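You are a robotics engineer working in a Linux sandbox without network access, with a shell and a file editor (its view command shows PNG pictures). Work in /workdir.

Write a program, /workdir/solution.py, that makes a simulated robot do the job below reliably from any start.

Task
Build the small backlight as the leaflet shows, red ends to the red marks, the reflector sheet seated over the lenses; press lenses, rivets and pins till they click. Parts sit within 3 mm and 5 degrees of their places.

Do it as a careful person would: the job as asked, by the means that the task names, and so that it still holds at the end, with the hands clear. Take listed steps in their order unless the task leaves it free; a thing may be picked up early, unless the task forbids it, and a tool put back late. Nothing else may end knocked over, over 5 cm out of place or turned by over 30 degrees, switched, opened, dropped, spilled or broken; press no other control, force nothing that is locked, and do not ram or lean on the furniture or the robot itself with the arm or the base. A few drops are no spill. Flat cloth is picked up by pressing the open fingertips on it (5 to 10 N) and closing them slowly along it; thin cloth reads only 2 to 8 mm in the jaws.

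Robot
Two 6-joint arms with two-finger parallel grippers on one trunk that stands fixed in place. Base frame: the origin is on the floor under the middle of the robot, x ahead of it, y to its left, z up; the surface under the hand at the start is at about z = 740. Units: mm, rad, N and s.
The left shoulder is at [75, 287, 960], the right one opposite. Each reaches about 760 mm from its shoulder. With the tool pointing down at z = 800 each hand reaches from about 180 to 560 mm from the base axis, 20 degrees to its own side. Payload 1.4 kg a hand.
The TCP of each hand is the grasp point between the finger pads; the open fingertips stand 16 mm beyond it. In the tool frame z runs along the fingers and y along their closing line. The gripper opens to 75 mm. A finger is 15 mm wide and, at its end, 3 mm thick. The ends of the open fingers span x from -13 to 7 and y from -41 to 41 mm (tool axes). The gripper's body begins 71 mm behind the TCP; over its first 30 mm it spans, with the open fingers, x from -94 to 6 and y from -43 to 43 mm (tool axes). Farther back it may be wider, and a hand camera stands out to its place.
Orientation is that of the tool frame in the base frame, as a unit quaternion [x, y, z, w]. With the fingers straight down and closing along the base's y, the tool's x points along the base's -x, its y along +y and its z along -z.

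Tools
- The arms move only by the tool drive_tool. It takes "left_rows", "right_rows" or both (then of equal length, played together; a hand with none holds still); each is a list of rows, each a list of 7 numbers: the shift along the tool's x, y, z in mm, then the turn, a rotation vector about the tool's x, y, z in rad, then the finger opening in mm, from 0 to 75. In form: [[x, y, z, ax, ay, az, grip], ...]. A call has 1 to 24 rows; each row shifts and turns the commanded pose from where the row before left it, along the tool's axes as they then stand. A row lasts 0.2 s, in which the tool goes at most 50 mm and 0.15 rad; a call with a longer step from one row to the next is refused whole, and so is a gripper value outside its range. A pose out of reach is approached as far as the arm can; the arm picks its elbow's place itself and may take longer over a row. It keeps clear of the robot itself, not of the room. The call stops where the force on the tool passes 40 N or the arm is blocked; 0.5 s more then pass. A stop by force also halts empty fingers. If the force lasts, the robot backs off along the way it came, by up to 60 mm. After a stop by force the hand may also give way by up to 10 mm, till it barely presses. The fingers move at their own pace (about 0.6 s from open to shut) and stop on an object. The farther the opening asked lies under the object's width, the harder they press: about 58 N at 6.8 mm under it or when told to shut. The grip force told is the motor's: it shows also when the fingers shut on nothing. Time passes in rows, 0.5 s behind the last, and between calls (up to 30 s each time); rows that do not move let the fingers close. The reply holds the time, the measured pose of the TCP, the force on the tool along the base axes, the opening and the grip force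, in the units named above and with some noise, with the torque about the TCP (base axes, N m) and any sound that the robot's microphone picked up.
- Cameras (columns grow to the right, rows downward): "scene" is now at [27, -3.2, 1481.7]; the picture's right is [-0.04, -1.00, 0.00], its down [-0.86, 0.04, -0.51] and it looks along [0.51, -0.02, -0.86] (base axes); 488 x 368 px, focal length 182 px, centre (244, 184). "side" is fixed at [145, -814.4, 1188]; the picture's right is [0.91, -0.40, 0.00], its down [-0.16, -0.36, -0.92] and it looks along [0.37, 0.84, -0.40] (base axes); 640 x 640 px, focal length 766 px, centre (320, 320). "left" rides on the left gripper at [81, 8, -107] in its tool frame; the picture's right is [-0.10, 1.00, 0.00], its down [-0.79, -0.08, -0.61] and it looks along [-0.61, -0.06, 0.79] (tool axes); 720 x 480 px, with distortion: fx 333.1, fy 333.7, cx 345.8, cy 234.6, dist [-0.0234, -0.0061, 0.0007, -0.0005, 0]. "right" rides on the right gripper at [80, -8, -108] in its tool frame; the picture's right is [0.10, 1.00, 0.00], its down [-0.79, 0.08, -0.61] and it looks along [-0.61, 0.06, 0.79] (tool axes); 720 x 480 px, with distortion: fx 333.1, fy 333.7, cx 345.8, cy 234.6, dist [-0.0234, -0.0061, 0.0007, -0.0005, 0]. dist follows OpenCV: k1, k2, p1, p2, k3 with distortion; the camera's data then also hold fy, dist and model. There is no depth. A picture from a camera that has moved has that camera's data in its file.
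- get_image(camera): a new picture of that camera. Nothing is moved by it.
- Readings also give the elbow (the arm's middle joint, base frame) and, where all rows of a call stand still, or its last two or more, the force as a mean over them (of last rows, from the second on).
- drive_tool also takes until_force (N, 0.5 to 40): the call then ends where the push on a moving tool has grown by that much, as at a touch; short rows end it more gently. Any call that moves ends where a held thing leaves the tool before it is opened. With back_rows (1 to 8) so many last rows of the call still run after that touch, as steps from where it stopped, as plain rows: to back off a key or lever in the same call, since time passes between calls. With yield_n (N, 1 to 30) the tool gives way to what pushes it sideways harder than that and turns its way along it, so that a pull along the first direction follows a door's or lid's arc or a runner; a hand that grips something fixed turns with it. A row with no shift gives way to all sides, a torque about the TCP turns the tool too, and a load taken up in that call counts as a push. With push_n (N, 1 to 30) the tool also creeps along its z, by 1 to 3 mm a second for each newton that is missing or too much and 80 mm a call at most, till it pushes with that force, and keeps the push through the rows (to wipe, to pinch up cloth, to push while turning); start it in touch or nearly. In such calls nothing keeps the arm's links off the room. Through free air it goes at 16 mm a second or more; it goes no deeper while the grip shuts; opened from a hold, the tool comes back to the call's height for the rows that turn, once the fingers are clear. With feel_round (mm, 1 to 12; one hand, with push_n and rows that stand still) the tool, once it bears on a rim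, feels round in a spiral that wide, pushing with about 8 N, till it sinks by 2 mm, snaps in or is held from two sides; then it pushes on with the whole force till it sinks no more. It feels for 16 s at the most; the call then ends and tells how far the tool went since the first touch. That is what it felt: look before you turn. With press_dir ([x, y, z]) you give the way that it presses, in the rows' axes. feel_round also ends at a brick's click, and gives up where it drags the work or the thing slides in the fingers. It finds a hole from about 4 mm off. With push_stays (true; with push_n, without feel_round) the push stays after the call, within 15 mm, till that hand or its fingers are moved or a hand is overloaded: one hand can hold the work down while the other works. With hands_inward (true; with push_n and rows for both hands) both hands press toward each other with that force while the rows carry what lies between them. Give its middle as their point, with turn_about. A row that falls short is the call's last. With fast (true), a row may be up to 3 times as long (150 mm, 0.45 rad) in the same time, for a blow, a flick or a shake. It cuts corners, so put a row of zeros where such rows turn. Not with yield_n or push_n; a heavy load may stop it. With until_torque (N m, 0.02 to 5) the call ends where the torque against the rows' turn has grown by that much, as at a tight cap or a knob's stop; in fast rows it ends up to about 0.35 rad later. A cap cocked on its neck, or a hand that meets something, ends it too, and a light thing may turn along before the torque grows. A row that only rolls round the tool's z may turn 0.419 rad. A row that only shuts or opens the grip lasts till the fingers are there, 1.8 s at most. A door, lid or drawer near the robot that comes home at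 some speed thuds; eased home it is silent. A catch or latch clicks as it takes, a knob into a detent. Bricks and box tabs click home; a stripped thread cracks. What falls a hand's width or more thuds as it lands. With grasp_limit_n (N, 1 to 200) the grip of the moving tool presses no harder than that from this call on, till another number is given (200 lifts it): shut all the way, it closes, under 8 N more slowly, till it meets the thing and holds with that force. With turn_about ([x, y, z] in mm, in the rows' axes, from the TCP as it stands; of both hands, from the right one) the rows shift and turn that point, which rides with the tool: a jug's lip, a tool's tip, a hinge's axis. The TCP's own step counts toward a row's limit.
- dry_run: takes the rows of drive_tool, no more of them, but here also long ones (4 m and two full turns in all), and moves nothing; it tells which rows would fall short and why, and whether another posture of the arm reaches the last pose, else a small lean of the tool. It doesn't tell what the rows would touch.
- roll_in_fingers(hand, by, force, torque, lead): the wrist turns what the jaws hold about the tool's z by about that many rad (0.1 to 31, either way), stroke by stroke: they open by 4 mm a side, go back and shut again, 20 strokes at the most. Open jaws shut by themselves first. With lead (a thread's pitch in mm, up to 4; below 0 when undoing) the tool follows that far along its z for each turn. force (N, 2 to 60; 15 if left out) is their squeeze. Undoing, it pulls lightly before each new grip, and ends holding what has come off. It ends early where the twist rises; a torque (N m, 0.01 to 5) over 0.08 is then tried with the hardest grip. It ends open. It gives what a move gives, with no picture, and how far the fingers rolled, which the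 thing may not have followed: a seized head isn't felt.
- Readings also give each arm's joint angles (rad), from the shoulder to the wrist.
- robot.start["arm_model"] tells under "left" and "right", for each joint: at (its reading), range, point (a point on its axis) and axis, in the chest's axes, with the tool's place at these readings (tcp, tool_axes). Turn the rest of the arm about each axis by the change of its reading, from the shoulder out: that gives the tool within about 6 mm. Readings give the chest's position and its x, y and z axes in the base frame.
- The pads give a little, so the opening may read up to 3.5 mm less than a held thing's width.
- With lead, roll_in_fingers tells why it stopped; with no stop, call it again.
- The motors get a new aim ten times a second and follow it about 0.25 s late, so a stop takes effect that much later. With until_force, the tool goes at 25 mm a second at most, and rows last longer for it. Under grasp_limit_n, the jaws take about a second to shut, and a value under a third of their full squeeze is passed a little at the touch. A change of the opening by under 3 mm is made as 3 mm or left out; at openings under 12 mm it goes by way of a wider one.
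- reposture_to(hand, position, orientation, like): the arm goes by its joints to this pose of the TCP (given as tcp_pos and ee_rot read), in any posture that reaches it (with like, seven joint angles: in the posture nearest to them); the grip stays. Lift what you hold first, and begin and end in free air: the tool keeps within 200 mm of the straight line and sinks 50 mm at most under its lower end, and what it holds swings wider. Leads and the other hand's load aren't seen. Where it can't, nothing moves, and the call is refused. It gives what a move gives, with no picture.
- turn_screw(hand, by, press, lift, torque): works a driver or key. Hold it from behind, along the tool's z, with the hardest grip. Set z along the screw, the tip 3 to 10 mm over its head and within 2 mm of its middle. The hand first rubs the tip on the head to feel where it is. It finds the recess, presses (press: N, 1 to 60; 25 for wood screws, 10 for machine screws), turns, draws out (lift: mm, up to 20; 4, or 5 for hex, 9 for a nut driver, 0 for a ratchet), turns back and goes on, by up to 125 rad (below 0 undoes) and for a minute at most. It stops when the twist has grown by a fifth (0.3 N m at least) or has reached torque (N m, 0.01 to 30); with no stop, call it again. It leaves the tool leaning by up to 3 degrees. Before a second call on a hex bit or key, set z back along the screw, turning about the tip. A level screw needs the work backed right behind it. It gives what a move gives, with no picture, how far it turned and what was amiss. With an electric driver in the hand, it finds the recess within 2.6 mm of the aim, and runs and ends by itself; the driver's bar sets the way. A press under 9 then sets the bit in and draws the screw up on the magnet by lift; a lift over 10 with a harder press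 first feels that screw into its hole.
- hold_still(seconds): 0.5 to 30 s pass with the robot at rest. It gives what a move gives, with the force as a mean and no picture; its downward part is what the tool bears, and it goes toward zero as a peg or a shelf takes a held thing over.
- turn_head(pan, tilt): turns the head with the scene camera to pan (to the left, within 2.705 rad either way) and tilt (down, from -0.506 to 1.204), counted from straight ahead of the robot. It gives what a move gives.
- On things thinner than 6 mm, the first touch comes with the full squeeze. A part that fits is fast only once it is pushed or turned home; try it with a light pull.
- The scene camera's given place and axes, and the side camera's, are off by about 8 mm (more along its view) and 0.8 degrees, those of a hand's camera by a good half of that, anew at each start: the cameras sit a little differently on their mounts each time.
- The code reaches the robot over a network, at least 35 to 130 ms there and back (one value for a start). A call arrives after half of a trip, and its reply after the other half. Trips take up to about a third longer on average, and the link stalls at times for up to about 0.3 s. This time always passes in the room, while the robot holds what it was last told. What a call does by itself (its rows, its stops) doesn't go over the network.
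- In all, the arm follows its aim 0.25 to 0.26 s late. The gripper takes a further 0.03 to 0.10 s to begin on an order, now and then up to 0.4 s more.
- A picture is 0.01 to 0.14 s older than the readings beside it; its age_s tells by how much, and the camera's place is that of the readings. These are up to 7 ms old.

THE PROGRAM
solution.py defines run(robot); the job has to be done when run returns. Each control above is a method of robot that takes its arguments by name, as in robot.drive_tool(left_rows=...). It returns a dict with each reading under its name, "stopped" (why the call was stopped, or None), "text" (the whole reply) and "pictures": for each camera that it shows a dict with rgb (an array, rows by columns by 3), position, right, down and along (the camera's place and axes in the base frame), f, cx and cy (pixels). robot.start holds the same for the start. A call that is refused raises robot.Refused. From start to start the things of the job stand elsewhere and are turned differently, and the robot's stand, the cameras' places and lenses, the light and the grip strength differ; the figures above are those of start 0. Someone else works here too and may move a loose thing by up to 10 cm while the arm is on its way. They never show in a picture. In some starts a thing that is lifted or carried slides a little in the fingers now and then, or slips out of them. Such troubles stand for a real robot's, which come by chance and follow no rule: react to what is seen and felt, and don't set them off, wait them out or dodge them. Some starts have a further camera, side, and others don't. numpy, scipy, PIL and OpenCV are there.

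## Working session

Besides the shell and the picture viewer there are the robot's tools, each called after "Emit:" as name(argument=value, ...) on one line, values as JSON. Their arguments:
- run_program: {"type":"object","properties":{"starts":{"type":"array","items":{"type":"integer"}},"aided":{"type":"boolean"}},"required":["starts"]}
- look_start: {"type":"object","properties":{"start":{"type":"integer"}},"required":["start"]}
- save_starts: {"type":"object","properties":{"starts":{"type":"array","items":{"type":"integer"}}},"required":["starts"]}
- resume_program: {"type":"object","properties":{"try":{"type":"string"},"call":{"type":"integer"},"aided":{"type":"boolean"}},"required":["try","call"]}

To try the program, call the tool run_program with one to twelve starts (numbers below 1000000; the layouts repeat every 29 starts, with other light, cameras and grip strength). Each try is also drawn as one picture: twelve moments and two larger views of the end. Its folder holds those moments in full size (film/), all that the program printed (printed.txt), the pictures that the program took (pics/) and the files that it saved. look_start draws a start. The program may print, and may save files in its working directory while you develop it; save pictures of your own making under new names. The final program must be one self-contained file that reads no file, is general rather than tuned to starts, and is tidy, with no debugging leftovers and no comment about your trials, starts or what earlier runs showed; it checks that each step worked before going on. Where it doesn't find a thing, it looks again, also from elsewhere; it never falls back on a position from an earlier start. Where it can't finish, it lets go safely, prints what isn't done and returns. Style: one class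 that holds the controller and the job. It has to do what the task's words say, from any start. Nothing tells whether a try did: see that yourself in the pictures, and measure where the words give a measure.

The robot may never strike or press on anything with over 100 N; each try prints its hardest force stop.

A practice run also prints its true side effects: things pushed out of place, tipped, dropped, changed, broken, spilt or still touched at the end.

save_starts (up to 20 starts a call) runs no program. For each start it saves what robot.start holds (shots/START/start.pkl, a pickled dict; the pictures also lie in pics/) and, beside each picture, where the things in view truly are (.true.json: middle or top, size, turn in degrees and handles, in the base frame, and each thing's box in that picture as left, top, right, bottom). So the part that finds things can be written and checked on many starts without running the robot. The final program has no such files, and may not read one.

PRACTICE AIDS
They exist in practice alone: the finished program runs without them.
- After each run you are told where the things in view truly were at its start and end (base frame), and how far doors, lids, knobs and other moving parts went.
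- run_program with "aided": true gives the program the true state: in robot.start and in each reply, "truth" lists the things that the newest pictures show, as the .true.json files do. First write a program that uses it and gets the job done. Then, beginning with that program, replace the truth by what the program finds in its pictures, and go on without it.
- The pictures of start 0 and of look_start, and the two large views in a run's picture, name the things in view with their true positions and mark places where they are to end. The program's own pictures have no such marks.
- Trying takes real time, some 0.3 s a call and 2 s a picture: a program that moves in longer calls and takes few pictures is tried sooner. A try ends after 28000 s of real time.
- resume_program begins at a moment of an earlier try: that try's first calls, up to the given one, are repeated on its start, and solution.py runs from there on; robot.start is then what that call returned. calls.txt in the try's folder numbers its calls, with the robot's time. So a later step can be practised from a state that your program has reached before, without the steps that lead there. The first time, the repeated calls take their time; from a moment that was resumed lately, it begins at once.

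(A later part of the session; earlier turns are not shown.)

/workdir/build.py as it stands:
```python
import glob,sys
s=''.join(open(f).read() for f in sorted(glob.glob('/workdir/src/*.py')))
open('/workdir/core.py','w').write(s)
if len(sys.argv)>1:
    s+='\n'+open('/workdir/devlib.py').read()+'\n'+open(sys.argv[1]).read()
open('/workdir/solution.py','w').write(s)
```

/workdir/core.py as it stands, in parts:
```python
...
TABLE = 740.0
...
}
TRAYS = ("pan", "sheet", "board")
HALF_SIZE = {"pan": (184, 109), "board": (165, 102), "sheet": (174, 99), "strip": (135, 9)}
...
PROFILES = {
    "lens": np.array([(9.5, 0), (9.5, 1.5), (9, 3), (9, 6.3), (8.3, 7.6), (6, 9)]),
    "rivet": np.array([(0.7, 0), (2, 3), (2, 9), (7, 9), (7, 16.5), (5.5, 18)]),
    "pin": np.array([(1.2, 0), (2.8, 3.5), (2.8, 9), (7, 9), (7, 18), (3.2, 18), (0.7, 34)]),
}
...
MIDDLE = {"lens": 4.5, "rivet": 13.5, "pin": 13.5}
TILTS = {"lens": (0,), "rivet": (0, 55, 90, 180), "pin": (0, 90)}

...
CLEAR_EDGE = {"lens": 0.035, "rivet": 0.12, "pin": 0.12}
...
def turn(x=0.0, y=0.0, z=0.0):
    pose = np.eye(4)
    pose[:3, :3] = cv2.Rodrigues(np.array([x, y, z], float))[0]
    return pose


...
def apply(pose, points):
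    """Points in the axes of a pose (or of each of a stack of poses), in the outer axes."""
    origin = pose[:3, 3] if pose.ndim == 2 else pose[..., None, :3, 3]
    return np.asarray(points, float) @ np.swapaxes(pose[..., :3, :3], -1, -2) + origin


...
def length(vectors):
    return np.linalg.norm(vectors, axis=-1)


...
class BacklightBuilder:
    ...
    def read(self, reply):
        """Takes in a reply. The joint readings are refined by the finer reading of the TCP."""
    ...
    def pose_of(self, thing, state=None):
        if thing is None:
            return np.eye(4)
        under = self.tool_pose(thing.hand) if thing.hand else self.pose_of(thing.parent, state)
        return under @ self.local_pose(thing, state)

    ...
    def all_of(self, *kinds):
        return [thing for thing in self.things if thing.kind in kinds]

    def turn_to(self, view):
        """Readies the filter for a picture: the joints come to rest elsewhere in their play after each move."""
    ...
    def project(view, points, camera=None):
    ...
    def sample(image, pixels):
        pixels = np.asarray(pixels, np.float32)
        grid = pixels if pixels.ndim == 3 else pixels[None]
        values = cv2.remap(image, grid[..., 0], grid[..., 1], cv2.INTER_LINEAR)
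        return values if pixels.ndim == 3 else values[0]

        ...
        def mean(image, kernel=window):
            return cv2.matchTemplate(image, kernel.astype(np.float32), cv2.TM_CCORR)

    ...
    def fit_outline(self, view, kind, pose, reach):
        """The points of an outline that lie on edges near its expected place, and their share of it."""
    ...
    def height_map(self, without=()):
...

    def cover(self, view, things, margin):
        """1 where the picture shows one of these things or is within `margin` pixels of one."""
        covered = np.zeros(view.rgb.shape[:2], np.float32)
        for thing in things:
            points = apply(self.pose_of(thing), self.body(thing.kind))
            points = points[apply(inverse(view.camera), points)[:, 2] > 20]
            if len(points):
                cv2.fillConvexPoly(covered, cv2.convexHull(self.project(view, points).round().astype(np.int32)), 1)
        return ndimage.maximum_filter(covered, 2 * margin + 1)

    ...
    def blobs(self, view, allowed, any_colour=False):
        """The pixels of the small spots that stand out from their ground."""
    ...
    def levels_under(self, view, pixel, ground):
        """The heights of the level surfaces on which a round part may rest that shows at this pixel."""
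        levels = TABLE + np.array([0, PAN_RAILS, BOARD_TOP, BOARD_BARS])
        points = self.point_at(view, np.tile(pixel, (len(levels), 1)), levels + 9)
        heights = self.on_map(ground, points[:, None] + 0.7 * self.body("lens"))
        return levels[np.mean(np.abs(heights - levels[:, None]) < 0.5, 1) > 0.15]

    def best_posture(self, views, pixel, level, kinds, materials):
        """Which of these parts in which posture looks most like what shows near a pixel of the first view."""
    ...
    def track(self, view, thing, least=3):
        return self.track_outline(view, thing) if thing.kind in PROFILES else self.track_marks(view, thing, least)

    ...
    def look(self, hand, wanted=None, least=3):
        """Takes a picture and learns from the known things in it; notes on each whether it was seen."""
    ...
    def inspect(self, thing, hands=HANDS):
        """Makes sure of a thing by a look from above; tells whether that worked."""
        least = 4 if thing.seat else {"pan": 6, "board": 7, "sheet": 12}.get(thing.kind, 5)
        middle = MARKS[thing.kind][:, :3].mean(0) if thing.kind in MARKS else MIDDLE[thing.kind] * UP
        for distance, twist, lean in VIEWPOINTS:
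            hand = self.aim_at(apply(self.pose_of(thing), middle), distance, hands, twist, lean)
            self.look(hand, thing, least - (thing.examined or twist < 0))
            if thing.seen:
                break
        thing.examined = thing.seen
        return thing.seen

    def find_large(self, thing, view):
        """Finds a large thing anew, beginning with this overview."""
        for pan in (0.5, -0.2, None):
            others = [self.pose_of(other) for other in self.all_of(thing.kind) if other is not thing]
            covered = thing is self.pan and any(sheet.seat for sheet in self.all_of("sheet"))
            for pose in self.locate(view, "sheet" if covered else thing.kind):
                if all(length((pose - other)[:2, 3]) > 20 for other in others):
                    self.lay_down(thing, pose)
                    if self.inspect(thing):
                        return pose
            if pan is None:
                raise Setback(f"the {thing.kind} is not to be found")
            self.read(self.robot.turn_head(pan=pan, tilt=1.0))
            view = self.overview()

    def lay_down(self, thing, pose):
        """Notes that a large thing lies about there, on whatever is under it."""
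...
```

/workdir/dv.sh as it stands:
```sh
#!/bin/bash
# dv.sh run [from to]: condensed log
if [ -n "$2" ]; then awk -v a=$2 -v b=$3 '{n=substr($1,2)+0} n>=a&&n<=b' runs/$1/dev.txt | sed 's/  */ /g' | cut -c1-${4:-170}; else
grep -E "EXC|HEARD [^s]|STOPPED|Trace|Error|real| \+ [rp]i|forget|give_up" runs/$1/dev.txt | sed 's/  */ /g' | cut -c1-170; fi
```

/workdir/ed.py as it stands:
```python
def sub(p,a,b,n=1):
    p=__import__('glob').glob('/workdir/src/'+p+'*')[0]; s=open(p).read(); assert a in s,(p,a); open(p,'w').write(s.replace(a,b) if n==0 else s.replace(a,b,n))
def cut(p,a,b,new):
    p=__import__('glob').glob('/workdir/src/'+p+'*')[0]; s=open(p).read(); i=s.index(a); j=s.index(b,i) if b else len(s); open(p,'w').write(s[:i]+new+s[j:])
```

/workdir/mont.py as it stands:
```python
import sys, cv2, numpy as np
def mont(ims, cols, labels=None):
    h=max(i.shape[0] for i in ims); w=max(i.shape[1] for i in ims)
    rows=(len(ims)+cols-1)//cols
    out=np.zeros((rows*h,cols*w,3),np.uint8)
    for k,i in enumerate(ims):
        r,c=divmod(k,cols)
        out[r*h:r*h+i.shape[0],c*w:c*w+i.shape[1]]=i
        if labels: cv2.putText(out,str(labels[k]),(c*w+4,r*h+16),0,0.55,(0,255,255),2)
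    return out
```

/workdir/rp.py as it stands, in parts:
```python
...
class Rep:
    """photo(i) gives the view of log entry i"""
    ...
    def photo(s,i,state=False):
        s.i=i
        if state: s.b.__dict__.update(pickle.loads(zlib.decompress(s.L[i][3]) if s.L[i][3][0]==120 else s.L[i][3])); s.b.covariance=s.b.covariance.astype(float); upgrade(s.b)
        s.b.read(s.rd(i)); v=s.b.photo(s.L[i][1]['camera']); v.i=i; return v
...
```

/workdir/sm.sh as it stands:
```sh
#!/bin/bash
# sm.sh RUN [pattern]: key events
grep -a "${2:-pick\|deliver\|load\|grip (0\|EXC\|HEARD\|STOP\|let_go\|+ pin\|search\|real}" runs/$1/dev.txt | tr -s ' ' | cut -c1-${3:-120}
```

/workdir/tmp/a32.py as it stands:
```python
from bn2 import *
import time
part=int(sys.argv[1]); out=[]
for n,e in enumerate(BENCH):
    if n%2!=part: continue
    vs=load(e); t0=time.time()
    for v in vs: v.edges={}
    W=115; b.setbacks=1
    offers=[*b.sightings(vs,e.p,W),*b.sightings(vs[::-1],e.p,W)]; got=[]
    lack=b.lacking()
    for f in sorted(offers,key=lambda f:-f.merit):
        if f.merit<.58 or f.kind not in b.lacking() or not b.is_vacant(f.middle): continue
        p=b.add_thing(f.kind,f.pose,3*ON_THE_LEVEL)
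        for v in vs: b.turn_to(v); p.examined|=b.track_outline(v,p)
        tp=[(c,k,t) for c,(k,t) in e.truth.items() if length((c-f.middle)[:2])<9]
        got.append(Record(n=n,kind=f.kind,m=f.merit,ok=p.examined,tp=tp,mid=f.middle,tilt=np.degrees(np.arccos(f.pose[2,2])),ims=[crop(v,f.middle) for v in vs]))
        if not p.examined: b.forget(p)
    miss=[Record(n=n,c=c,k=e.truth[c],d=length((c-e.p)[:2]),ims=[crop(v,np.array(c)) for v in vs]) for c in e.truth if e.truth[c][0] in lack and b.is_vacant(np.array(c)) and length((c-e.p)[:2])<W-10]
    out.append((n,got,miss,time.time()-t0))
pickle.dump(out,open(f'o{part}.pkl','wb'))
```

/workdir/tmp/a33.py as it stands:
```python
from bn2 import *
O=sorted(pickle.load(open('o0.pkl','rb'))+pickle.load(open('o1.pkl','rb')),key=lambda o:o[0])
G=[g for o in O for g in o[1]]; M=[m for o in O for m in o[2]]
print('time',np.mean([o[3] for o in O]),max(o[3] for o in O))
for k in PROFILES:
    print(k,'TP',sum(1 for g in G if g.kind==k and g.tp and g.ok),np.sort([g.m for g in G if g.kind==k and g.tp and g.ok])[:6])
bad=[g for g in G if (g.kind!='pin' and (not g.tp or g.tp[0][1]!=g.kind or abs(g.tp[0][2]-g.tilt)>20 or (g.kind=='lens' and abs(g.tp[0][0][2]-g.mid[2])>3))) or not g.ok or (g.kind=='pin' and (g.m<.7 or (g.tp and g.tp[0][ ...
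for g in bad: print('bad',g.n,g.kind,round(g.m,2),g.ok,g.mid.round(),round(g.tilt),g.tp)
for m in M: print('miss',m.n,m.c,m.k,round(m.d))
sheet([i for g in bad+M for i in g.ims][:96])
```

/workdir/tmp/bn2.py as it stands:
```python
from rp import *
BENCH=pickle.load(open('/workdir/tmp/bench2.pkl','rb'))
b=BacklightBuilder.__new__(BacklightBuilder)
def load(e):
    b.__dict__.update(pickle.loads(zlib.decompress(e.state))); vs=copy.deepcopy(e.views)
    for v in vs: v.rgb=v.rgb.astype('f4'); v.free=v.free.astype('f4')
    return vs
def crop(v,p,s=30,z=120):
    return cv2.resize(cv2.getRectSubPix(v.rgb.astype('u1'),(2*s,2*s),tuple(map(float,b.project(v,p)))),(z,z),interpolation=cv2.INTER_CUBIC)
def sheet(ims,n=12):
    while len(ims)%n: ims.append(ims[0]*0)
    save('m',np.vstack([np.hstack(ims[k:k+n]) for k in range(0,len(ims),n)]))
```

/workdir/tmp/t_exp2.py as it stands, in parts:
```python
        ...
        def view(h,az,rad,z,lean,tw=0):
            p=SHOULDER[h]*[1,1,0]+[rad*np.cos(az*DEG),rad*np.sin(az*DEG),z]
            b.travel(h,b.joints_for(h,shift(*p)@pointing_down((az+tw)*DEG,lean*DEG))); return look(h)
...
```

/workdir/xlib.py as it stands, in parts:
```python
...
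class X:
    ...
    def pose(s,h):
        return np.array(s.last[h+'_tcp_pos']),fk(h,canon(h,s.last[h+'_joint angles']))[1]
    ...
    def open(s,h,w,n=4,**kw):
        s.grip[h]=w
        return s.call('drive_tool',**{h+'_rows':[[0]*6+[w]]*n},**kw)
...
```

View /workdir/tmp/m.png

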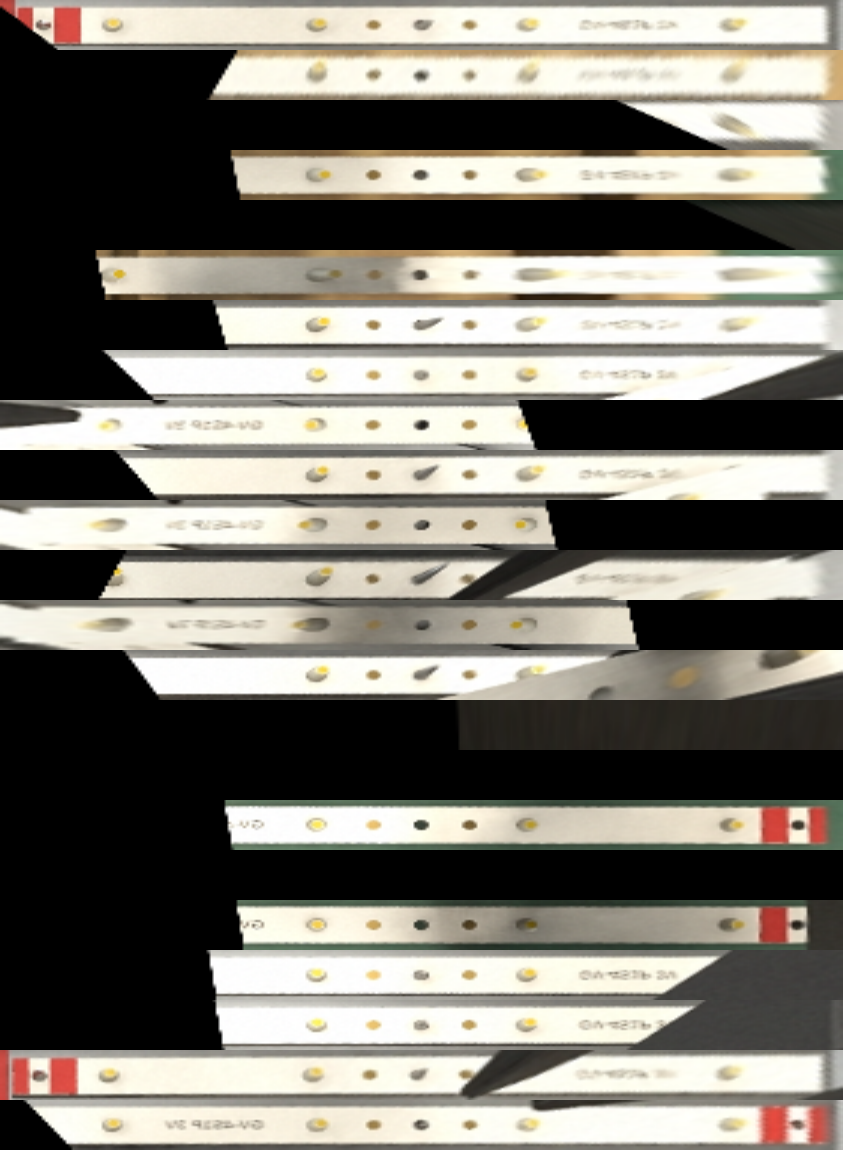

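```bash
cd /workdir && cat > tmp/e4.py <<'EOF'
from ed import *
sub('50','''    def cover(self''','''    def shows_reversed(self, view, strip):
        """Whether the picture has a strip's red end where its white end should be."""
        pixels = self.project(view, apply(self.pose_of(strip), [RED_BAND, RED_BAND * [-1, 1, 1]]))
        materials = self.materials(view)
        redness = self.sample(view.free * (2 * materials["red"] - materials["white"]), pixels).mean(1)
        return redness[1] > redness[0] + 0.6

    def cover(self''')
sub('00','''TRAYS = (''','''RED_BAND = np.array([(x, y, 3.0) for x in (-119, -117) for y in (-4, 0, 4)])
TRAYS = (''')
sub('55','''            self.look(hand, thing, least - (thing.examined or twist < 0))
            if thing.seen:
                break
''','''            view = self.look(hand, thing, least - (thing.examined or twist < 0))
            if thing.seen and thing.kind == "strip" and self.shows_reversed(view, thing):
                thing.rest = thing.rest @ turn(z=np.pi)
            if thing.seen:
                break
''')
sub('55','''                    self.lay_down(thing, pose)
''','''                    mirrored = covered and pose[:3, 0] @ self.pose_of(thing)[:3, 0] < 0
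                    self.lay_down(thing, pose @ turn(z=np.pi * mirrored))
''')
sub('00','(0, 55, 90, 180)','(0, 55, 73, 90, 180)')
EOF
PYTHONPATH=. python3 tmp/e4.py; cd tmp;  cat > a35.py <<'EOF'
from rp import *
import re
for run in sorted(glob.glob('/workdir/runs/03[23]*'))+sorted(glob.glob('/workdir/runs/027*')):
    run=run.split('/')[-1]
    if '.' in run: continue
    L=open(f'/workdir/runs/{run}/dev.txt',errors='ignore').read().split('\n'); I=[]
    for a,c in zip(L,L[1:]):
        if 'inspect strip' in a and "('strip', True)" in c: I.append(int(c[1:].split()[0]))
    R=Rep(run); b=R.b; o=[]
    for i in I[:4]:
        v=R.photo(i,True)
        for s in b.all_of('strip'):
            if not s.hand and (s.seat or not s.examined) and b.track(v,s,4): o.append((i,s.index[0]//6,bool(b.shows_reversed(v,s))))
    print(run,o)
EOF
export PYTHONPATH=$PYTHONPATH:.:..; python3 a35.py;  (python3 a32.py 0 & sleep 3; python3 a32.py 1; wait); python3 a33.py | grep -v "'lens', 1[5-8]"
```

```text
032_start160 []
032_start162 [(80, 12, False), (155, 13, False)]
032_start169 [(92, 12, False), (115, 13, False)]
032_start173 [(79, 12, False), (101, 13, False)]
033_start160 [(82, 12, False), (106, 12, False), (106, 13, False)]
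033_start177 [(95, 12, False), (139, 13, False)]
033_start191 [(89, 12, False), (109, 12, False), (109, 13, False), (149, 13, True), (172, 13, True)]
033_start198 [(86, 12, False), (107, 12, False), (128, 12, False), (128, 13, False), (148, 13, False)]
027_start125 [(97, 12, False), (117, 13, False)]
027_start131 [(105, 12, False), (129, 13, False)]
027_start133 [(78, 12, False), (99, 13, False)]
027_start156 [(86, 12, False), (108, 12, False), (108, 13, False)]
time 3.3017510996924506 29.89640188217163
lens TP 35 [0.58 0.65 0.66 0.68 0.69 0.69]
rivet TP 11 [0.71 0.75 0.83 0.85 0.87 0.88]
pin TP 0 []
bad 118 rivet 0.92 True [259.  75. 754.] 0 [((262.0, 73.0, 749.0), 'rivet', 180)]
bad 119 rivet 0.91 True [263.  76. 754.] 0 [((264.0, 73.0, 749.0), 'rivet', 180)]
bad 120 rivet 0.92 True [263.  75. 754.] 0 [((263.0, 72.0, 749.0), 'rivet', 180)]
bad 121 rivet 0.89 True [260.  73. 754.] 0 [((264.0, 72.0, 749.0), 'rivet', 180)]
bad 128 pin 0.64 True [342.  52. 747.] 90 []
miss 64 (489.0, -71.0, 744.0) ('lens', 0) 94
```

```bash
cd /workdir && python3 build.py tmp/t_drop.py
```

```text
(no output)
```

Emit:
run_program(starts=[189,220,227,235], aided=true)

```text
start 189: the program ran to its end; ended at 1449 s after 1014 calls; force stops 0; side effects: none; picture: runs/035_start189/film.png
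truly, at the start (base frame, mm): small backlight pan middle [484.0, 127.0, 759.0], turned -90.0 degrees; short backlight strip middle [453.0, -112.0, 765.0], turned -4.0 degrees; short backlight strip middle [449.0, -162.0, 765.0], turned -4.0 degrees; small reflector sheet middle [466.0, 533.0, 753.0], turned 32.0 degrees; clip-on lens middle [301.0, -209.0, 765.0], turned -94.0 degrees; clip-on lens middle [343.0, -211.0, 765.0], turned -94.0 degrees; clip-on lens middle [385.0, -214.0, 765.0], turned -94.0 degrees; clip-on lens middle [427.0, -217.0, 765.0], turned -94.0 degrees; clip-on lens middle [297.0, -258.0, 765.0], turned -94.0 degrees; clip-on lens middle [339.0, -261.0, 765.0], turned -94.0 degrees; clip-on lens middle [381.0, -264.0, 765.0], turned -94.0 degrees; clip-on lens middle [423.0, -267.0, 765.0], turned -94.0 degrees; push rivet middle [551.0, -382.0, 749.0], turned 91.0 degrees; push rivet middle [714.0, -242.0, 749.0], turned -145.0 degrees; push rivet middle [481.0, -397.0, 749.0], turned -136.0 degrees; push rivet middle [762.0, -329.0, 749.0], turned 77.0 degrees
truly, at the end (base frame, mm): small backlight pan middle [484.0, 128.0, 759.0], turned -90.0 degrees; short backlight strip middle [518.0, 126.0, 751.0], turned -90.0 degrees; short backlight strip middle [450.0, 126.0, 751.0], turned -90.0 degrees; small reflector sheet middle [466.0, 533.0, 753.0], turned 32.0 degrees; clip-on lens middle [518.0, 23.0, 755.0], turned -60.0 degrees; clip-on lens middle [482.0, 230.0, 755.0], turned 174.0 degrees; clip-on lens middle [518.0, 229.0, 755.0], turned -50.0 degrees; clip-on lens middle [518.0, 91.0, 755.0], turned -42.0 degrees; clip-on lens middle [518.0, 161.0, 755.0], turned -39.0 degrees; clip-on lens middle [450.0, 161.0,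 755.0], turned -40.0 degrees; clip-on lens middle [450.0, 91.0, 755.0], turned -60.0 degrees; clip-on lens middle [450.0, 23.0, 755.0], turned -71.0 degrees; push rivet middle [551.0, -382.0, 749.0], turned 91.0 degrees; push rivet middle [714.0, -242.0, 749.0], turned -145.0 degrees; push rivet middle [481.0, -397.0, 749.0], turned -136.0 degrees; push rivet middle [762.0, -329.0, 749.0], turned 77.0 degrees
Setback: fake: the held thing left the tool
Setback: fake: the held thing left the tool
Setback: a lens does not get to its place
Setback: a lens does not get to its place
Stopped because a lens does not get to its place. Not fitted: 1 x lens, 1 x sheet, 4 x rivet, 4 x pin

start 220: the program ran to its end; ended at 241 s after 103 calls; force stops 0; side effects: none; picture: runs/035_start220/film.png
truly, at the start (base frame, mm): small backlight pan middle [457.0, 170.0, 759.0], turned 12.0 degrees; short backlight strip middle [428.0, -108.0, 765.0], turned 0.0 degrees; short backlight strip middle [428.0, -158.0, 765.0], turned 0.0 degrees; small reflector sheet middle [470.0, 468.0, 753.0], turned -10.0 degrees; clip-on lens middle [284.0, -216.0, 765.0], turned -90.0 degrees; clip-on lens middle [326.0, -216.0, 765.0], turned -90.0 degrees; clip-on lens middle [368.0, -216.0, 765.0], turned -90.0 degrees; clip-on lens middle [410.0, -215.0, 765.0], turned -90.0 degrees; clip-on lens middle [284.0, -266.0, 765.0], turned -90.0 degrees; clip-on lens middle [326.0, -266.0, 765.0], turned -90.0 degrees; clip-on lens middle [368.0, -266.0, 765.0], turned -90.0 degrees; clip-on lens middle [410.0, -265.0, 765.0], turned -90.0 degrees; push rivet middle [315.0, -352.0, 749.0], turned -11.0 degrees; push rivet middle [659.0, -257.0, 749.0], turned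 -51.0 degrees; push rivet middle [293.0, -1.0, 749.0], turned 80.0 degrees; push rivet middle [543.0, -346.0, 749.0], turned -57.0 degrees
truly, at the end (base frame, mm): small backlight pan middle [457.0, 170.0, 759.0], turned 12.0 degrees; short backlight strip middle [465.0, 137.0, 751.0], turned 12.0 degrees; short backlight strip middle [494.0, 44.0, 743.0], turned 7.0 degrees; small reflector sheet middle [470.0, 468.0, 753.0], turned -10.0 degrees; clip-on lens middle [284.0, -216.0, 765.0], turned -90.0 degrees; clip-on lens middle [326.0, -216.0, 765.0], turned -90.0 degrees; clip-on lens middle [368.0, -216.0, 765.0], turned -90.0 degrees; clip-on lens middle [410.0, -215.0, 765.0], turned -90.0 degrees; clip-on lens middle [284.0, -266.0, 765.0], turned -90.0 degrees; clip-on lens middle [326.0, -266.0, 765.0], turned -90.0 degrees; clip-on lens middle [368.0, -266.0, 765.0], turned -90.0 degrees; clip-on lens middle [410.0, -265.0, 765.0], turned -90.0 degrees; push rivet middle [315.0, -352.0, 749.0], turned -11.0 degrees; push rivet middle [659.0, -257.0, 749.0], turned -51.0 degrees; push rivet middle [293.0, -1.0, 749.0], turned 80.0 degrees; push rivet middle [543.0, -346.0, 749.0], turned -57.0 degrees
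Setback: fake: the held thing left the tool
Setback: no hand can bring a strip to its place
Setback: no hand can bring a strip to its place
Setback: no hand can bring a strip to its place
Setback: no hand can bring a strip to its place
Setback: no hand can bring a strip to its place
Stopped because no hand can bring a strip to its place. Not fitted: 1 x strip, 8 x lens, 1 x sheet, 4 x rivet, 4 x pin

start 227: the program ran to its end; ended at 2140 s after 1020 calls; force stops 0; side effects: none; picture: runs/035_start227/film.png
truly, at the start (base frame, mm): small backlight pan middle [417.0, 236.0, 759.0], turned -87.0 degrees; short backlight strip middle [405.0, -23.0, 765.0], turned 0.0 degrees; short backlight strip middle [405.0, -73.0, 765.0], turned 0.0 degrees; small reflector sheet middle [445.0, 640.0, 753.0], turned -17.0 degrees; clip-on lens middle [260.0, -130.0, 765.0], turned -90.0 degrees; clip-on lens middle [302.0, -130.0, 765.0], turned -90.0 degrees; clip-on lens middle [344.0, -130.0, 765.0], turned -90.0 degrees; clip-on lens middle [386.0, -130.0, 765.0], turned -90.0 degrees; clip-on lens middle [260.0, -180.0, 765.0], turned -90.0 degrees; clip-on lens middle [302.0, -180.0, 765.0], turned -90.0 degrees; clip-on lens middle [344.0, -180.0, 765.0], turned -90.0 degrees; clip-on lens middle [386.0, -180.0, 765.0], turned -90.0 degrees; push rivet middle [274.0, 71.0, 749.0], turned 36.0 degrees; push rivet middle [570.0, -253.0, 749.0], turned -104.0 degrees; push rivet middle [325.0, -232.0, 749.0], turned -98.0 degrees; push rivet middle [573.0, 41.0, 749.0], turned -38.0 degrees
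truly, at the end (base frame, mm): small backlight pan middle [417.0, 236.0, 759.0], turned -87.0 degrees; short backlight strip middle [451.0, 236.0, 751.0], turned -87.0 degrees; short backlight strip middle [383.0, 232.0, 751.0], turned -87.0 degrees; small reflector sheet middle [416.0, 235.0, 764.0], turned -87.0 degrees; clip-on lens middle [456.0, 133.0, 755.0], turned -47.0 degrees; clip-on lens middle [453.0, 201.0, 755.0], turned -47.0 degrees; clip-on lens middle [449.0, 271.0, 755.0], turned -37.0 degrees; clip-on lens middle [388.0, 129.0, 755.0], turned -67.0 degrees; clip-on lens middle [446.0, 339.0, 755.0], turned -23.0 degrees; clip-on lens middle [385.0, 197.0, 755.0], turned -55.0 degrees; clip-on lens middle [381.0, 267.0, 755.0], turned -33.0 degrees; clip-on lens middle [378.0, 335.0, 755.0], turned -27.0 degrees; push rivet middle [480.0, 167.0, 753.0], turned 74.0 degrees; push rivet middle [355.0, 301.0, 753.0], turned -170.0 degrees; push rivet middle [362.0, 161.0, 753.0], turned -95.0 degrees; push rivet middle [473.0, 307.0, 753.0], turned -34.0 degrees
Setback: fake: the held thing left the tool
Setback: fake: the held thing left the tool
Setback: fake: the held thing left the tool
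Setback: fake: the held thing left the tool
Setback: fake: the held thing left the tool
Setback: fake: the held thing left the tool
Setback: fake: the held thing left the tool
dev stop

start 235: the program ran to its end; ended at 2079 s after 1050 calls; force stops 0; side effects: none; picture: runs/035_start235/film.png
truly, at the start (base frame, mm): small backlight pan middle [522.0, 128.0, 759.0], turned -91.0 degrees; short backlight strip middle [505.0, -123.0, 765.0], turned 0.0 degrees; short backlight strip middle [505.0, -173.0, 765.0], turned 0.0 degrees; small reflector sheet middle [504.0, 531.0, 753.0], turned 128.0 degrees; clip-on lens middle [360.0, -230.0, 765.0], turned -90.0 degrees; clip-on lens middle [402.0, -230.0, 765.0], turned -90.0 degrees; clip-on lens middle [444.0, -230.0, 765.0], turned -90.0 degrees; clip-on lens middle [486.0, -230.0, 765.0], turned -90.0 degrees; clip-on lens middle [360.0, -280.0, 765.0], turned -90.0 degrees; clip-on lens middle [402.0, -280.0, 765.0], turned -90.0 degrees; clip-on lens middle [444.0, -280.0, 765.0], turned -90.0 degrees; clip-on lens middle [486.0, -280.0, 765.0], turned -90.0 degrees; push rivet middle [630.0, -363.0, 749.0], turned -46.0 degrees; push rivet middle [354.0, -14.0, 749.0], turned -8.0 degrees; push rivet middle [705.0, -311.0, 749.0], turned -113.0 degrees; push rivet middle [724.0, 181.0, 749.0], turned 165.0 degrees
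truly, at the end (base frame, mm): small backlight pan middle [521.0, 129.0, 759.0], turned -92.0 degrees; short backlight strip middle [556.0, 127.0, 751.0], turned -92.0 degrees; short backlight strip middle [487.0, 128.0, 751.0], turned -92.0 degrees; small reflector sheet middle [520.0, 128.0, 764.0], turned 88.0 degrees; clip-on lens middle [555.0, 92.0, 755.0], turned -43.0 degrees; clip-on lens middle [557.0, 162.0, 755.0], turned -38.0 degrees; clip-on lens middle [559.0, 230.0, 755.0], turned -29.0 degrees; clip-on lens middle [553.0, 24.0, 755.0], turned -63.0 degrees; clip-on lens middle [491.0, 231.0, 755.0], turned -51.0 degrees; clip-on lens middle [488.0, 163.0, 755.0], turned -32.0 degrees; clip-on lens middle [486.0, 93.0, 755.0], turned -52.0 degrees; clip-on lens middle [484.0, 25.0, 755.0], turned -51.0 degrees; push rivet middle [578.0, 56.0, 753.0], turned -13.0 degrees; push rivet middle [464.0, 199.0, 753.0], turned 150.0 degrees; push rivet middle [460.0, 59.0, 753.0], turned -19.0 degrees; push rivet middle [582.0, 196.0, 753.0], turned 180.0 degrees
Setback: fake: the held thing left the tool
Setback: fake: the held thing left the tool
Setback: fake: the held thing left the tool
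Setback: fake: the held thing left the tool
Setback: fake: the held thing left the tool
Setback: fake: the held thing left the tool
Setback: the rivet did not come into the jaws
Setback: fake: the held thing left the tool
dev stop
```

```bash
cd /workdir; ./sm.sh 035_start189 'DROP\|EXC\|+ lens\|pick\|deliver\|let_go\|press_home' 130 | tail -42 | head -24; for r in 227 235; do echo; ./sm.sh 035_start$r 'DROP\|EXC\|search\| + \|real\|forget' 150 | tail -n +22 | grep -v "EXC.*fake"; done
```

```text
[425 780s] let_go left [-35. 0. 11.] pan#9[484.7 127.5 740. ]y-90t0
[427 783s] pick left lens#17[484.9 162.5 751. ]y50t0 cost0.1 lean12 -> (-35.0, -34.0, 11.0)
[434 791s] deliver left lens#17[488.2 161.8 789.3]y50t0 cost0.0 lean12 -> (-35.0, -34.0, 11.0)
[438 795s] press_home left 
[446 804s] let_go left [-35. 0. 3.] strip#13[451.2 127.1 748. ]y-90t0
[448 807s] pick right lens#31[452.7 -71.2 740. ]y-2t0 cost9.5 lean44 -> (-103.0, -34.0, 11.0)
[461 831s] deliver right lens#31[452.7 -71.1 780.8]y-2t0 cost1.4 lean44 -> (-103.0, -34.0, 11.0)
[465 836s] press_home right 
[538 920s] deliver right lens#31[450.5 230.4 781.6]y-10t0 cost7.5 lean44 -> [-35. 0. 11.]
[543 927s] let_go right [-35. 0. 11.] pan#9[484.9 126.7 740. ]y-90t0
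[545 930s] pick left lens#31[485.1 161.7 751. ]y-50t0 cost0.5 lean4 -> (-103.0, -34.0, 11.0)
[555 949s] deliver left lens#31[485. 161.1 789.1]y-50t0 cost0.3 lean4 -> (-103.0, -34.0, 11.0)
[559 953s] press_home left 
[620 1016s] deliver left lens#31[447.7 230. 785.8]y-40t1 cost8.6 lean4 -> [-103. 0. 11.]
[625 1022s] let_go left [-103. 0. 11.] pan#9[485. 127.7 740. ]y-90t0
[627 1025s] pick left lens#31[485.4 230.7 751. ]y-40t0 cost0.7 lean4 -> (-103.0, -34.0, 11.0)
[635 1034s] deliver left lens#31[484.6 231.2 790. ]y-41t0 cost1.7 lean4 -> (-103.0, -34.0, 11.0)
[639 1038s] press_home left 
[702 1104s] deliver left lens#31[452.8 229.4 784.7]y-40t0 cost8.0 lean4 -> [-103. 0. 11.]
[707 1110s] let_go left [-103. 0. 11.] pan#9[485. 127.7 740. ]y-90t0
[709 1113s] pick left lens#31[485.4 230.7 751. ]y-40t0 cost1.1 lean20 -> (-103.0, -34.0, 11.0)
[716 1121s] deliver left lens#31[486.8 230.7 789. ]y-40t0 cost0.6 lean20 -> (-103.0, -34.0, 11.0)
[720 1124s] press_home left 
[778 1185s] EXC RuntimeError('a lens does not get to its place')

[233 628s] DROP strip [390. 225. 800.] [([451.0, 236.0, 751.0], -87.0, 0), ([407.0, 219.0, 754.0], -69.0, 0)]
[387 841s] DROP lens [454. 89. 795.] [([403.0, -35.0, 756.0], -66.0, 0)]
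[390 844s] forget lens#15[456.8 88.2 740. ]y0t0
[392 848s] search ['lens']
[426 1000s] + lens#29[405.2 -34.4 752. ]y0t0
[506 1122s] DROP lens [386. 198. 787.] [([421.0, 197.0, 755.0], -48.0, 0)]
[509 1126s] forget lens#17[387. 198.3 740. ]y0t0
[511 1129s] search ['lens']
[516 1141s] + lens#30[422.5 197.5 751. ]y0t0
[564 1221s] DROP lens [380. 270. 785.] [([420.0, 271.0, 755.0], -27.0, 0)]
[568 1226s] forget lens#19[381.6 270. 740. ]y0t0
[570 1229s] search ['lens']
[575 1240s] + lens#31[421.6 271.9 751. ]y0t0
[641 1345s] DROP sheet [440. 321. 834.] [([430.0, 347.0, 792.0], -55.0, 0)]
[807 1594s] DROP pin [425. 111. 787.] []
[810 1597s] forget pin#26[426. 111.9 740. ]y0t0
[814 1605s] search ['pin']
[1000 2083s] DROP pin [419. 166. 783.] []
[1003 2086s] forget pin#24[417.7 166.4 740. ]y0t0
[1007 2094s] search ['pin']
[1020 2140s] real 2701 cpu 536

[67 184s] + pin#29[ 309.7 -247.9 740. ]y0t0
[123 286s] DROP strip [322. 140. 802.] [([556.0, 127.0, 751.0], -91.0, 0), ([323.0, 138.0, 743.0], 93.0, 0)]
[221 448s] DROP lens [556. 91. 785.] [([538.0, 89.0, 755.0], -41.0, 0)]
[225 453s] forget lens#14[555.5 91.2 740. ]y0t0
[227 458s] search ['lens']
[232 470s] + lens#30[539.2 87.5 751. ]y0t0
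[277 532s] DROP lens [557. 163. 787.] [([524.0, 161.0, 755.0], -40.0, 0)]
[280 535s] forget lens#16[557.6 164.2 740. ]y0t0
[282 540s] search ['lens']
[287 552s] + lens#31[524.5 161.6 751. ]y0t0
[540 909s] DROP rivet [514. 12. 795.] [([382.0, -20.0, 747.0], -89.0, 90)]
[543 912s] forget rivet#26[515.3 10.3 740. ]y0t0
[547 923s] search ['rivet']
[566 1012s] + rivet#32[372.2 -20.3 747. ]y0t90
[605 1082s] DROP rivet [688. 184. 795.] [([706.0, 180.0, 749.0], 160.0, 0)]
[608 1085s] forget rivet#25[688.1 183. 740. ]y0t0
[612 1096s] search ['rivet']
[618 1111s] + rivet#33[706. 180.2 740. ]y0t0
[695 1267s] DROP rivet [ 387. -117. 786.] [([366.0, -8.0, 749.0], 23.0, 180)]
[698 1270s] forget rivet#32[ 387.6 -117.7 740. ]y0t0
[703 1282s] search ['rivet']
[709 1297s] + rivet#34[366.2 -8. 758. ]y180t180
[756 1385s] EXC RuntimeError('the rivet did not come into the jaws')
[757 1386s] forget rivet#34[ 399.8 -126.2 753.6]y-40t0
[762 1398s] search ['rivet']
[768 1413s] + rivet#35[ 403.4 -136.3 770. ]y180t180
[860 1566s] DROP pin [540. 17. 799.] []
[863 1569s] forget pin#24[537.4 16.5 740. ]y0t0
[868 1581s] search ['pin']
[1050 2079s] real 2703 cpu 472
```

```bash
cd /workdir && ./dv.sh 035_start227 814 832 110 | grep -v look; ./dv.sh 035_start235 868 886 110 | grep -v look; cat sh.py | head -20;  ./dv.sh 035_start227 814 822 60 | grep look;  ./dv.sh 035_start227 1007 1016 60 | grep look; ./dv.sh 035_start235 868 876 60 | grep look
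```

```text
[814 1605s] fit_one pin
[814 1605s] search ['pin']
[816 1610s] examine [426. 111.9 752. ]
[820 1619s] examine [422. 139.7 746. ]
[824 1632s] examine [315. 61. 752.]
[828 1646s] examine [417.1 234.6 746. ]
[832 1660s] examine [ 405.4 -104.9 746. ]
[868 1581s] fit_one pin
[868 1581s] search ['pin']
[870 1587s] examine [537.4 16.5 752. ]
[874 1596s] examine [519.5 32.2 746. ]
[878 1611s] examine [521.9 127.2 746. ]
[882 1625s] examine [407. -41. 752.]
"""python3 sh.py run i j k ... [-c x0,y0,x1,y1] : montage of logged pictures with model overlay (state before the picture)"""
import sys; from rp import *
a=sys.argv[1:]; crop=None; raw='-r' in a
if raw: a.remove('-r')
if '-c' in a: k=a.index('-c'); crop=list(map(int,a[k+1].split(','))); del a[k:k+2]
R=Rep(a[0]); ims=[]
for i in map(int,a[1:]):
    if R.L[i][1]['camera'] not in HANDS:
        ims.append(cv2.resize(list(dec(R.L[i][2])['pictures'].values())[0]['rgb'],(720,480),interpolation=cv2.INTER_CUBIC)); continue
    v=R.photo(i,True); b=R.b; im=v.rgb.astype('u1'); x0,y0,x1,y1=crop or (0,0,720,480); s=min(720/(x1-x0),480/(y1-y0))
    im=cv2.resize(im[y0:y1,x0:x1],None,fx=s,fy=s,interpolation=cv2.INTER_CUBIC)
    for t in b.things*(not raw):
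        P=b.pose_of(t)
        if apply(inverse(v.camera),P[:3,3])[2]<20: continue
        pts=MARKS[t.kind][:,:3] if t.kind in MARKS else b.outline(v,t.kind,P)[0][::3]
        for p in b.project(v,apply(P,pts)): cv2.circle(im,tuple((((p-[x0,y0]+.5)*s-.5)*16).astype(int)),20 if t.kind in MARKS else 10,(255,0,0) if t.kind!='strip' else (0,0,255),-1,cv2.LINE_AA,4)
    cv2.putText(im,str(i),(5,20),0,.7,(255,255,0),2); ims.append(im)
while len(ims)%2 and len(ims)>1: ims.append(ims[0]*0)
save('m',np.vstack([np.hstack(ims[k:k+2]) for k in range(0,len(ims),2)]))
[814 1605s] look left ('pan', True) sheet#10:17/0.27/d0.4
[818 1615s] look left pan#9:4/0.09/d0.3 sheet#10:14/0.51/d0.
[820 1619s] look left pan#9:5/0.43/d0.8
[822 1628s] look left pan#9:6/0.24/d1.1 sheet#10:14/0.42/d0.
[1007 2094s] look left ('pan', True) sheet#10:17/0.35/d0.9 p
[1011 2104s] look left pan#9:4/0.10/d0.6 sheet#10:15/0.39/d0
[1013 2108s] look left pan#9:5/0.36/d0.5 sheet#10:7/0.86/d0.
[1015 2119s] look left pan#9:5/0.21/d1.4 sheet#10:13/0.32/d0
[868 1581s] look left ('pan', True) sheet#10:14/0.17/d1.5 pa
[872 1593s] look left sheet#10:11/0.14/d0.7
[874 1596s] look left pan#9:4/0.18/d0.9 sheet#10:5/0.56/d0.8
[876 1607s] look left pan#9:4/0.25/d1.6 sheet#10:12/0.57/d0.
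```

```bash
cd /workdir && python3 sh.py 035_start227 822 1011 -r && cp tmp/m.png tmp/m1.png && python3 sh.py 035_start235 876 878 -r && python3 -c "
import cv2,numpy as np
cv2.imwrite('tmp/m.png',np.vstack([cv2.imread('tmp/m1.png'),cv2.imread('tmp/m.png')]))"
```

```text
(no output)
```

View /workdir/tmp/m.png

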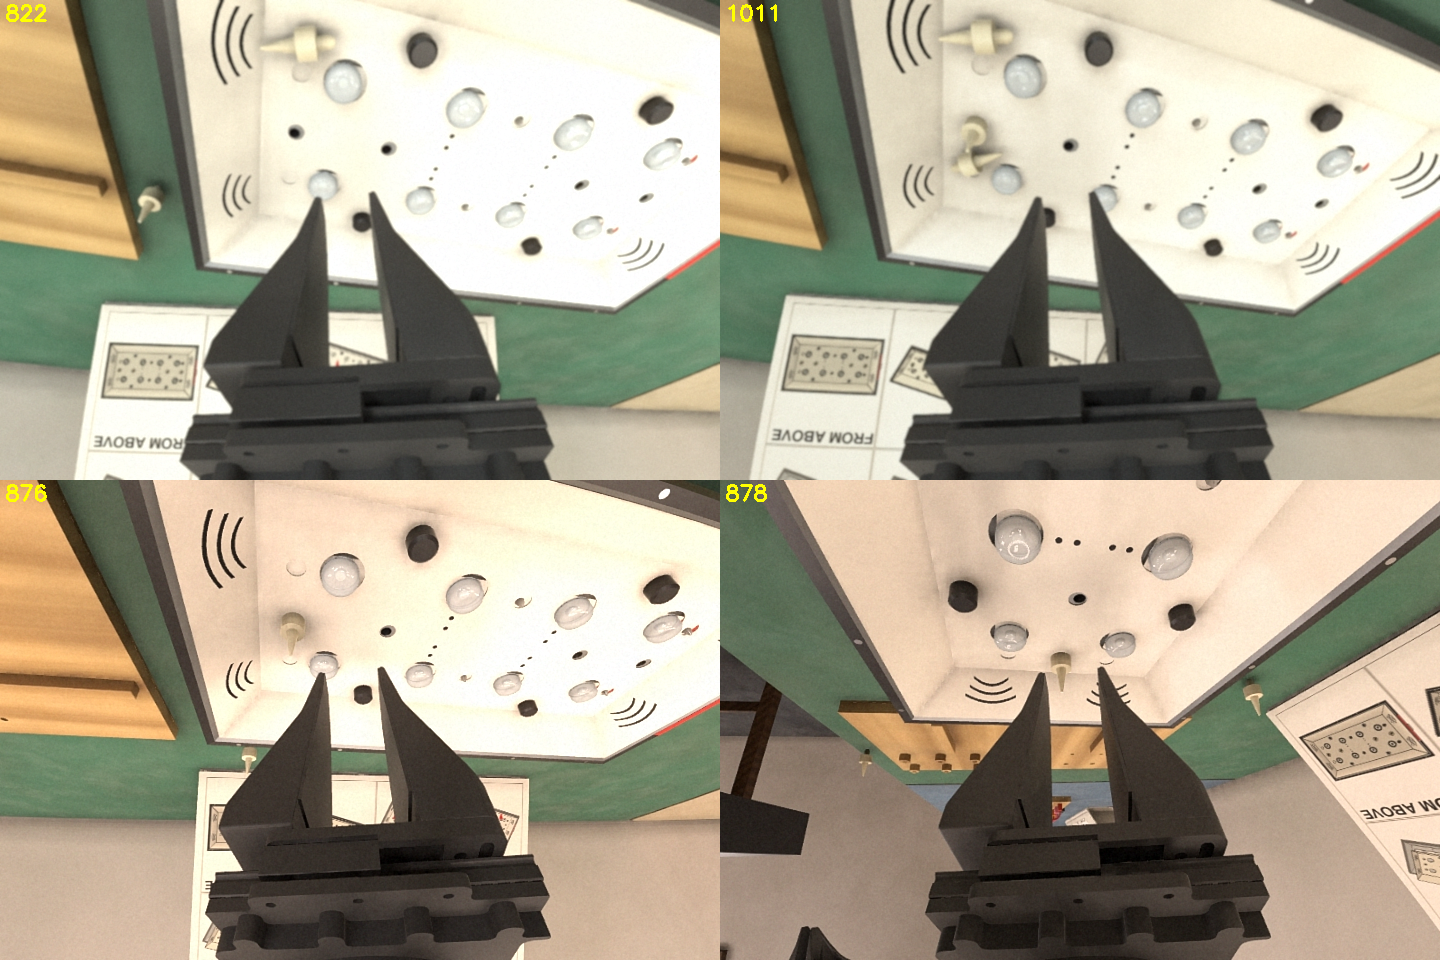

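```bash
cd /workdir/tmp && grep -l "bench2.pkl','wb'" *.py | head -1 | xargs cat; cat > a36.py <<'EOF'
from rp import *
for run,i,j,pxs in (('035_start227',822,824,[(308,44)]),('035_start227',1011,1013,[(268,40),(252,162)]),('035_start235',876,878,[(293,145)])):
    R=Rep(run); b=R.b; v0=R.photo(i,True); b.look(v0.hand); b.turn_to(v0); v1=R.photo(j,True); b.look(v1.hand); b.turn_to(v1); M=b.materials(v0)
    B=b.blobs(v0,1-b.cover(v0,b.all_of(*PROFILES),1)); B2=b.blobs(v0,1-b.cover(v0,b.all_of(*PROFILES),1),True)
    G=b.height_map(without=b.all_of(*PROFILES)) - b.fixtures + TABLE
    for px in pxs:
        px=np.array(px,float); print(run,i,'blob',length(B-px).min().round(),length(B2-px).min().round(),{k:round(float(b.sample(m,[px])[0]),1) for k,m in M.items()},v0.rgb[int(px[1]),int(px[0])],b.levels_under(v0,px,G))
        MM=dict(M); MM['white']=M['white']*0+1; MM['grey']=MM['black']=M['white']*0
        for c in (.12,.06,.035):
            CLEAR_EDGE['pin']=c; f=b.best_posture([v0,v1],px,751,['pin'],MM); print(c,round(f.merit,2),f.middle,f.pose[2,2].round(1),[(round(x.merit,2),round(x.share,2)) for x in [b.fit_outline(v,'pin',f.pose,5) for v in (v0,v1)]])
EOF
PYTHONPATH=$PYTHONPATH:.:.. python3 a36.py
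```

```text
from bn import *
out=[]
for n,e in enumerate(BENCH):
    vs=views_of(e); e.views=vs; e.state=zlib.compress(pickle.dumps({a:v for a,v in b.__dict__.items() if a not in('robot','reading')}),1); e.unk=unknown(e); del e.ent
    for v in vs: v.rgb=v.rgb.astype('u1'); v.edges=None; v.free=v.free.astype('u1')
    if e.unk: print(n,e.run[-3:],e.ids[0],*[(k[0][0],k[1],*map(int,c)) for c,k in e.unk.items()],end='; ')
pickle.dump(BENCH,open('/workdir/tmp/bench2.pkl','wb'))
035_start227 822 blob 26.0 26.0 {'table': 0.0, 'white': 1.0, 'grey': 0.0, 'black': 0.0, 'wood': 0.0, 'red': 0.0} [254. 254. 216.] [751.]
0.12 0.3 [371.77 114.51 758.  ] 0.0 [(np.float64(0.18), np.float64(0.31)), (np.float64(0.43), np.float64(0.49))]
0.06 0.39 [373.94 107.91 758.  ] 0.0 [(np.float64(0.43), np.float64(0.65)), (np.float64(0.37), np.float64(0.71))]
0.035 0.44 [373.94 107.91 758.  ] 0.0 [(np.float64(0.51), np.float64(0.65)), (np.float64(0.42), np.float64(0.17))]
035_start227 1011 blob 18.0 18.0 {'table': 0.0, 'white': 1.0, 'grey': 0.0, 'black': 0.0, 'wood': 0.0, 'red': 0.0} [247. 240. 202.] [751.]
0.12 0.33 [373.55 114.79 758.  ] 0.0 [(np.float64(0.17), np.float64(0.34)), (np.float64(0.51), np.float64(0.41))]
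0.06 0.42 [373.55 114.79 758.  ] 0.0 [(np.float64(0.24), np.float64(0.34)), (np.float64(0.63), np.float64(0.41))]
0.035 0.47 [373.06 107.66 758.  ] 0.0 [(np.float64(0.46), np.float64(0.33)), (np.float64(0.53), np.float64(0.45))]
035_start227 1011 blob 11.0 11.0 {'table': 0.0, 'white': 0.0, 'grey': 1.0, 'black': 0.0, 'wood': 0.0, 'red': 0.0} [186. 177. 142.] [751.]
0.12 0.29 [441.14 115.87 758.  ] 0.0 [(np.float64(0.19), np.float64(0.3)), (np.float64(0.39), np.float64(0.53))]
0.06 0.38 [441.14 115.87 758.  ] 0.0 [(np.float64(0.24), np.float64(0.27)), (np.float64(0.51), np.float64(0.53))]
0.035 0.43 [440.23 116.35 758.  ] 0.0 [(np.float64(0.4), np.float64(0.48)), (np.float64(0.46), np.float64(0.45))]
035_start235 876 blob 39.0 39.0 {'table': 0.0, 'white': 0.0, 'grey': 1.0, 'black': 0.0, 'wood': 0.0, 'red': 0.0} [212. 185. 147.] [751.]
0.12 0.5 [520.29   1.06 755.5 ] 1.0 [(np.float64(0.41), np.float64(0.75)), (np.float64(0.5), np.float64(0.84))]
0.06 0.62 [520.21   1.63 755.5 ] 1.0 [(np.float64(0.57), np.float64(0.75)), (np.float64(0.59), np.float64(0.87))]
0.035 0.66 [520.21   1.63 755.5 ] 1.0 [(np.float64(0.66), np.float64(0.75)), (np.float64(0.61), np.float64(0.87))]
```

```bash
cd /workdir/tmp && cat bn.py | head -30; cat > a37.py <<'EOF'
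from rp import *
out=[]
for run in ('035_start227','035_start235','035_start189'):
    R=Rep(run); b=R.b; L=open(f'/workdir/runs/{run}/dev.txt',errors='ignore').read().split('\n'); cnt=0
    for k,l in enumerate(L):
        if 'search' in l: cnt=0
        if ' examine ' in l and k+2<len(L) and 'look' in L[k+1] and 'look' in L[k+2]:
            ids=[int(x[1:].split()[0]) for x in L[k+1:k+3]]; cnt+=1
            if ids[0]<100 or cnt>7: continue
            vs=[]
            for i in ids: R.photo(i,True); vs.append(b.look(R.L[i][1]['camera']))
            p=np.array(l.split('examine [')[1].strip(' ]').split(),float)
            truth={tuple(t['centre']):(t['name'].split()[-1],t['tilt']) for i in ids for t in R.L[i][2].get('truth',[]) if t['name'].split()[-1] in PROFILES}
            for v in vs: v.rgb=v.rgb.astype('u1'); v.edges={}; v.free=v.free.astype('u1')
            out.append(Record(run=run,ids=ids,p=p,truth=truth,views=vs,unk={},state=zlib.compress(pickle.dumps({a:v for a,v in b.__dict__.items() if a not in('robot','reading')}),1)))
            print(135+len(out)-1,run[-3:],ids[0],end='; ')
B=pickle.load(open('bench2.pkl','rb'))[:135]+out
for e in B:
    for v in e.views: v.edges={}
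pickle.dump(B,open('bench2.pkl','wb'))
EOF
PYTHONPATH=$PYTHONPATH:.:.. python3 a37.py
```

```text
from rp import *
BENCH=pickle.load(open('/workdir/tmp/bench.pkl','rb'))
R=Rep.__new__(Rep); R.start=pickle.load(open('/workdir/shots/0/start.pkl','rb')); b=R.b=BacklightBuilder(R)
def views_of(e):
    vs=[]
    for ent,rd in e.ent:
        b.__dict__.update(pickle.loads(zlib.decompress(ent[3]))); b.read(rd); R.L=[ent]; R.i=0; vs.append(b.look(ent[1]['camera']))
    return vs
def unknown(e,within=75):
    return {c:k for c,k in e.truth.items() if b.is_vacant(np.array(c)) and length((c-e.p)[:2])<within}
135 227 395; 136 227 399; 137 227 403; 138 227 407; 139 227 411; 140 227 415; 141 227 420; 142 227 514; 143 227 573; 144 227 818; 145 227 822; 146 227 826; 147 227 830; 148 227 835; 149 227 840; 150 227 845; 151 227 1011; 152 227 1015; 153 235 230; 154 235 285; 155 235 551; 156 235 555; 157 235 559; 158 235 564; 159 235 616; 160 235 707; 161 235 766; 162 235 872; 163 235 876; 164 235 880; 165 235 885; 166 235 890; 167 235 895; 168 235 899; 169 189 140; 170 189 183; 171 189 188; 172 189 192; 173 189 197; 174 189 201; 175 189 205; 176 189 210; 
```

```bash
cd /workdir/tmp && cat > a38.py <<'EOF'
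from bn2 import *
ims=[]
for n,ps in ((144,[(373,112,758)]),(145,[(373,112,758)]),(146,[(373,112,758)]),(151,[(373,112,758),(441,116,758)]),(162,[(520,1,758)]),(163,[(520,1,758)])):
    vs=load(BENCH[n])
    for p in ps:
        for v in vs:
            c=crop(v,np.array(p,float),40,200); L=np.log(c+25.); ch=np.clip((L[...,1]-L[...,2])*900,0,255); ims+=[c,np.dstack([ch]*3).astype('u1')]
sheet(ims,8)
EOF
PYTHONPATH=$PYTHONPATH:.:.. python3 a38.py
```

```text
(no output)
```

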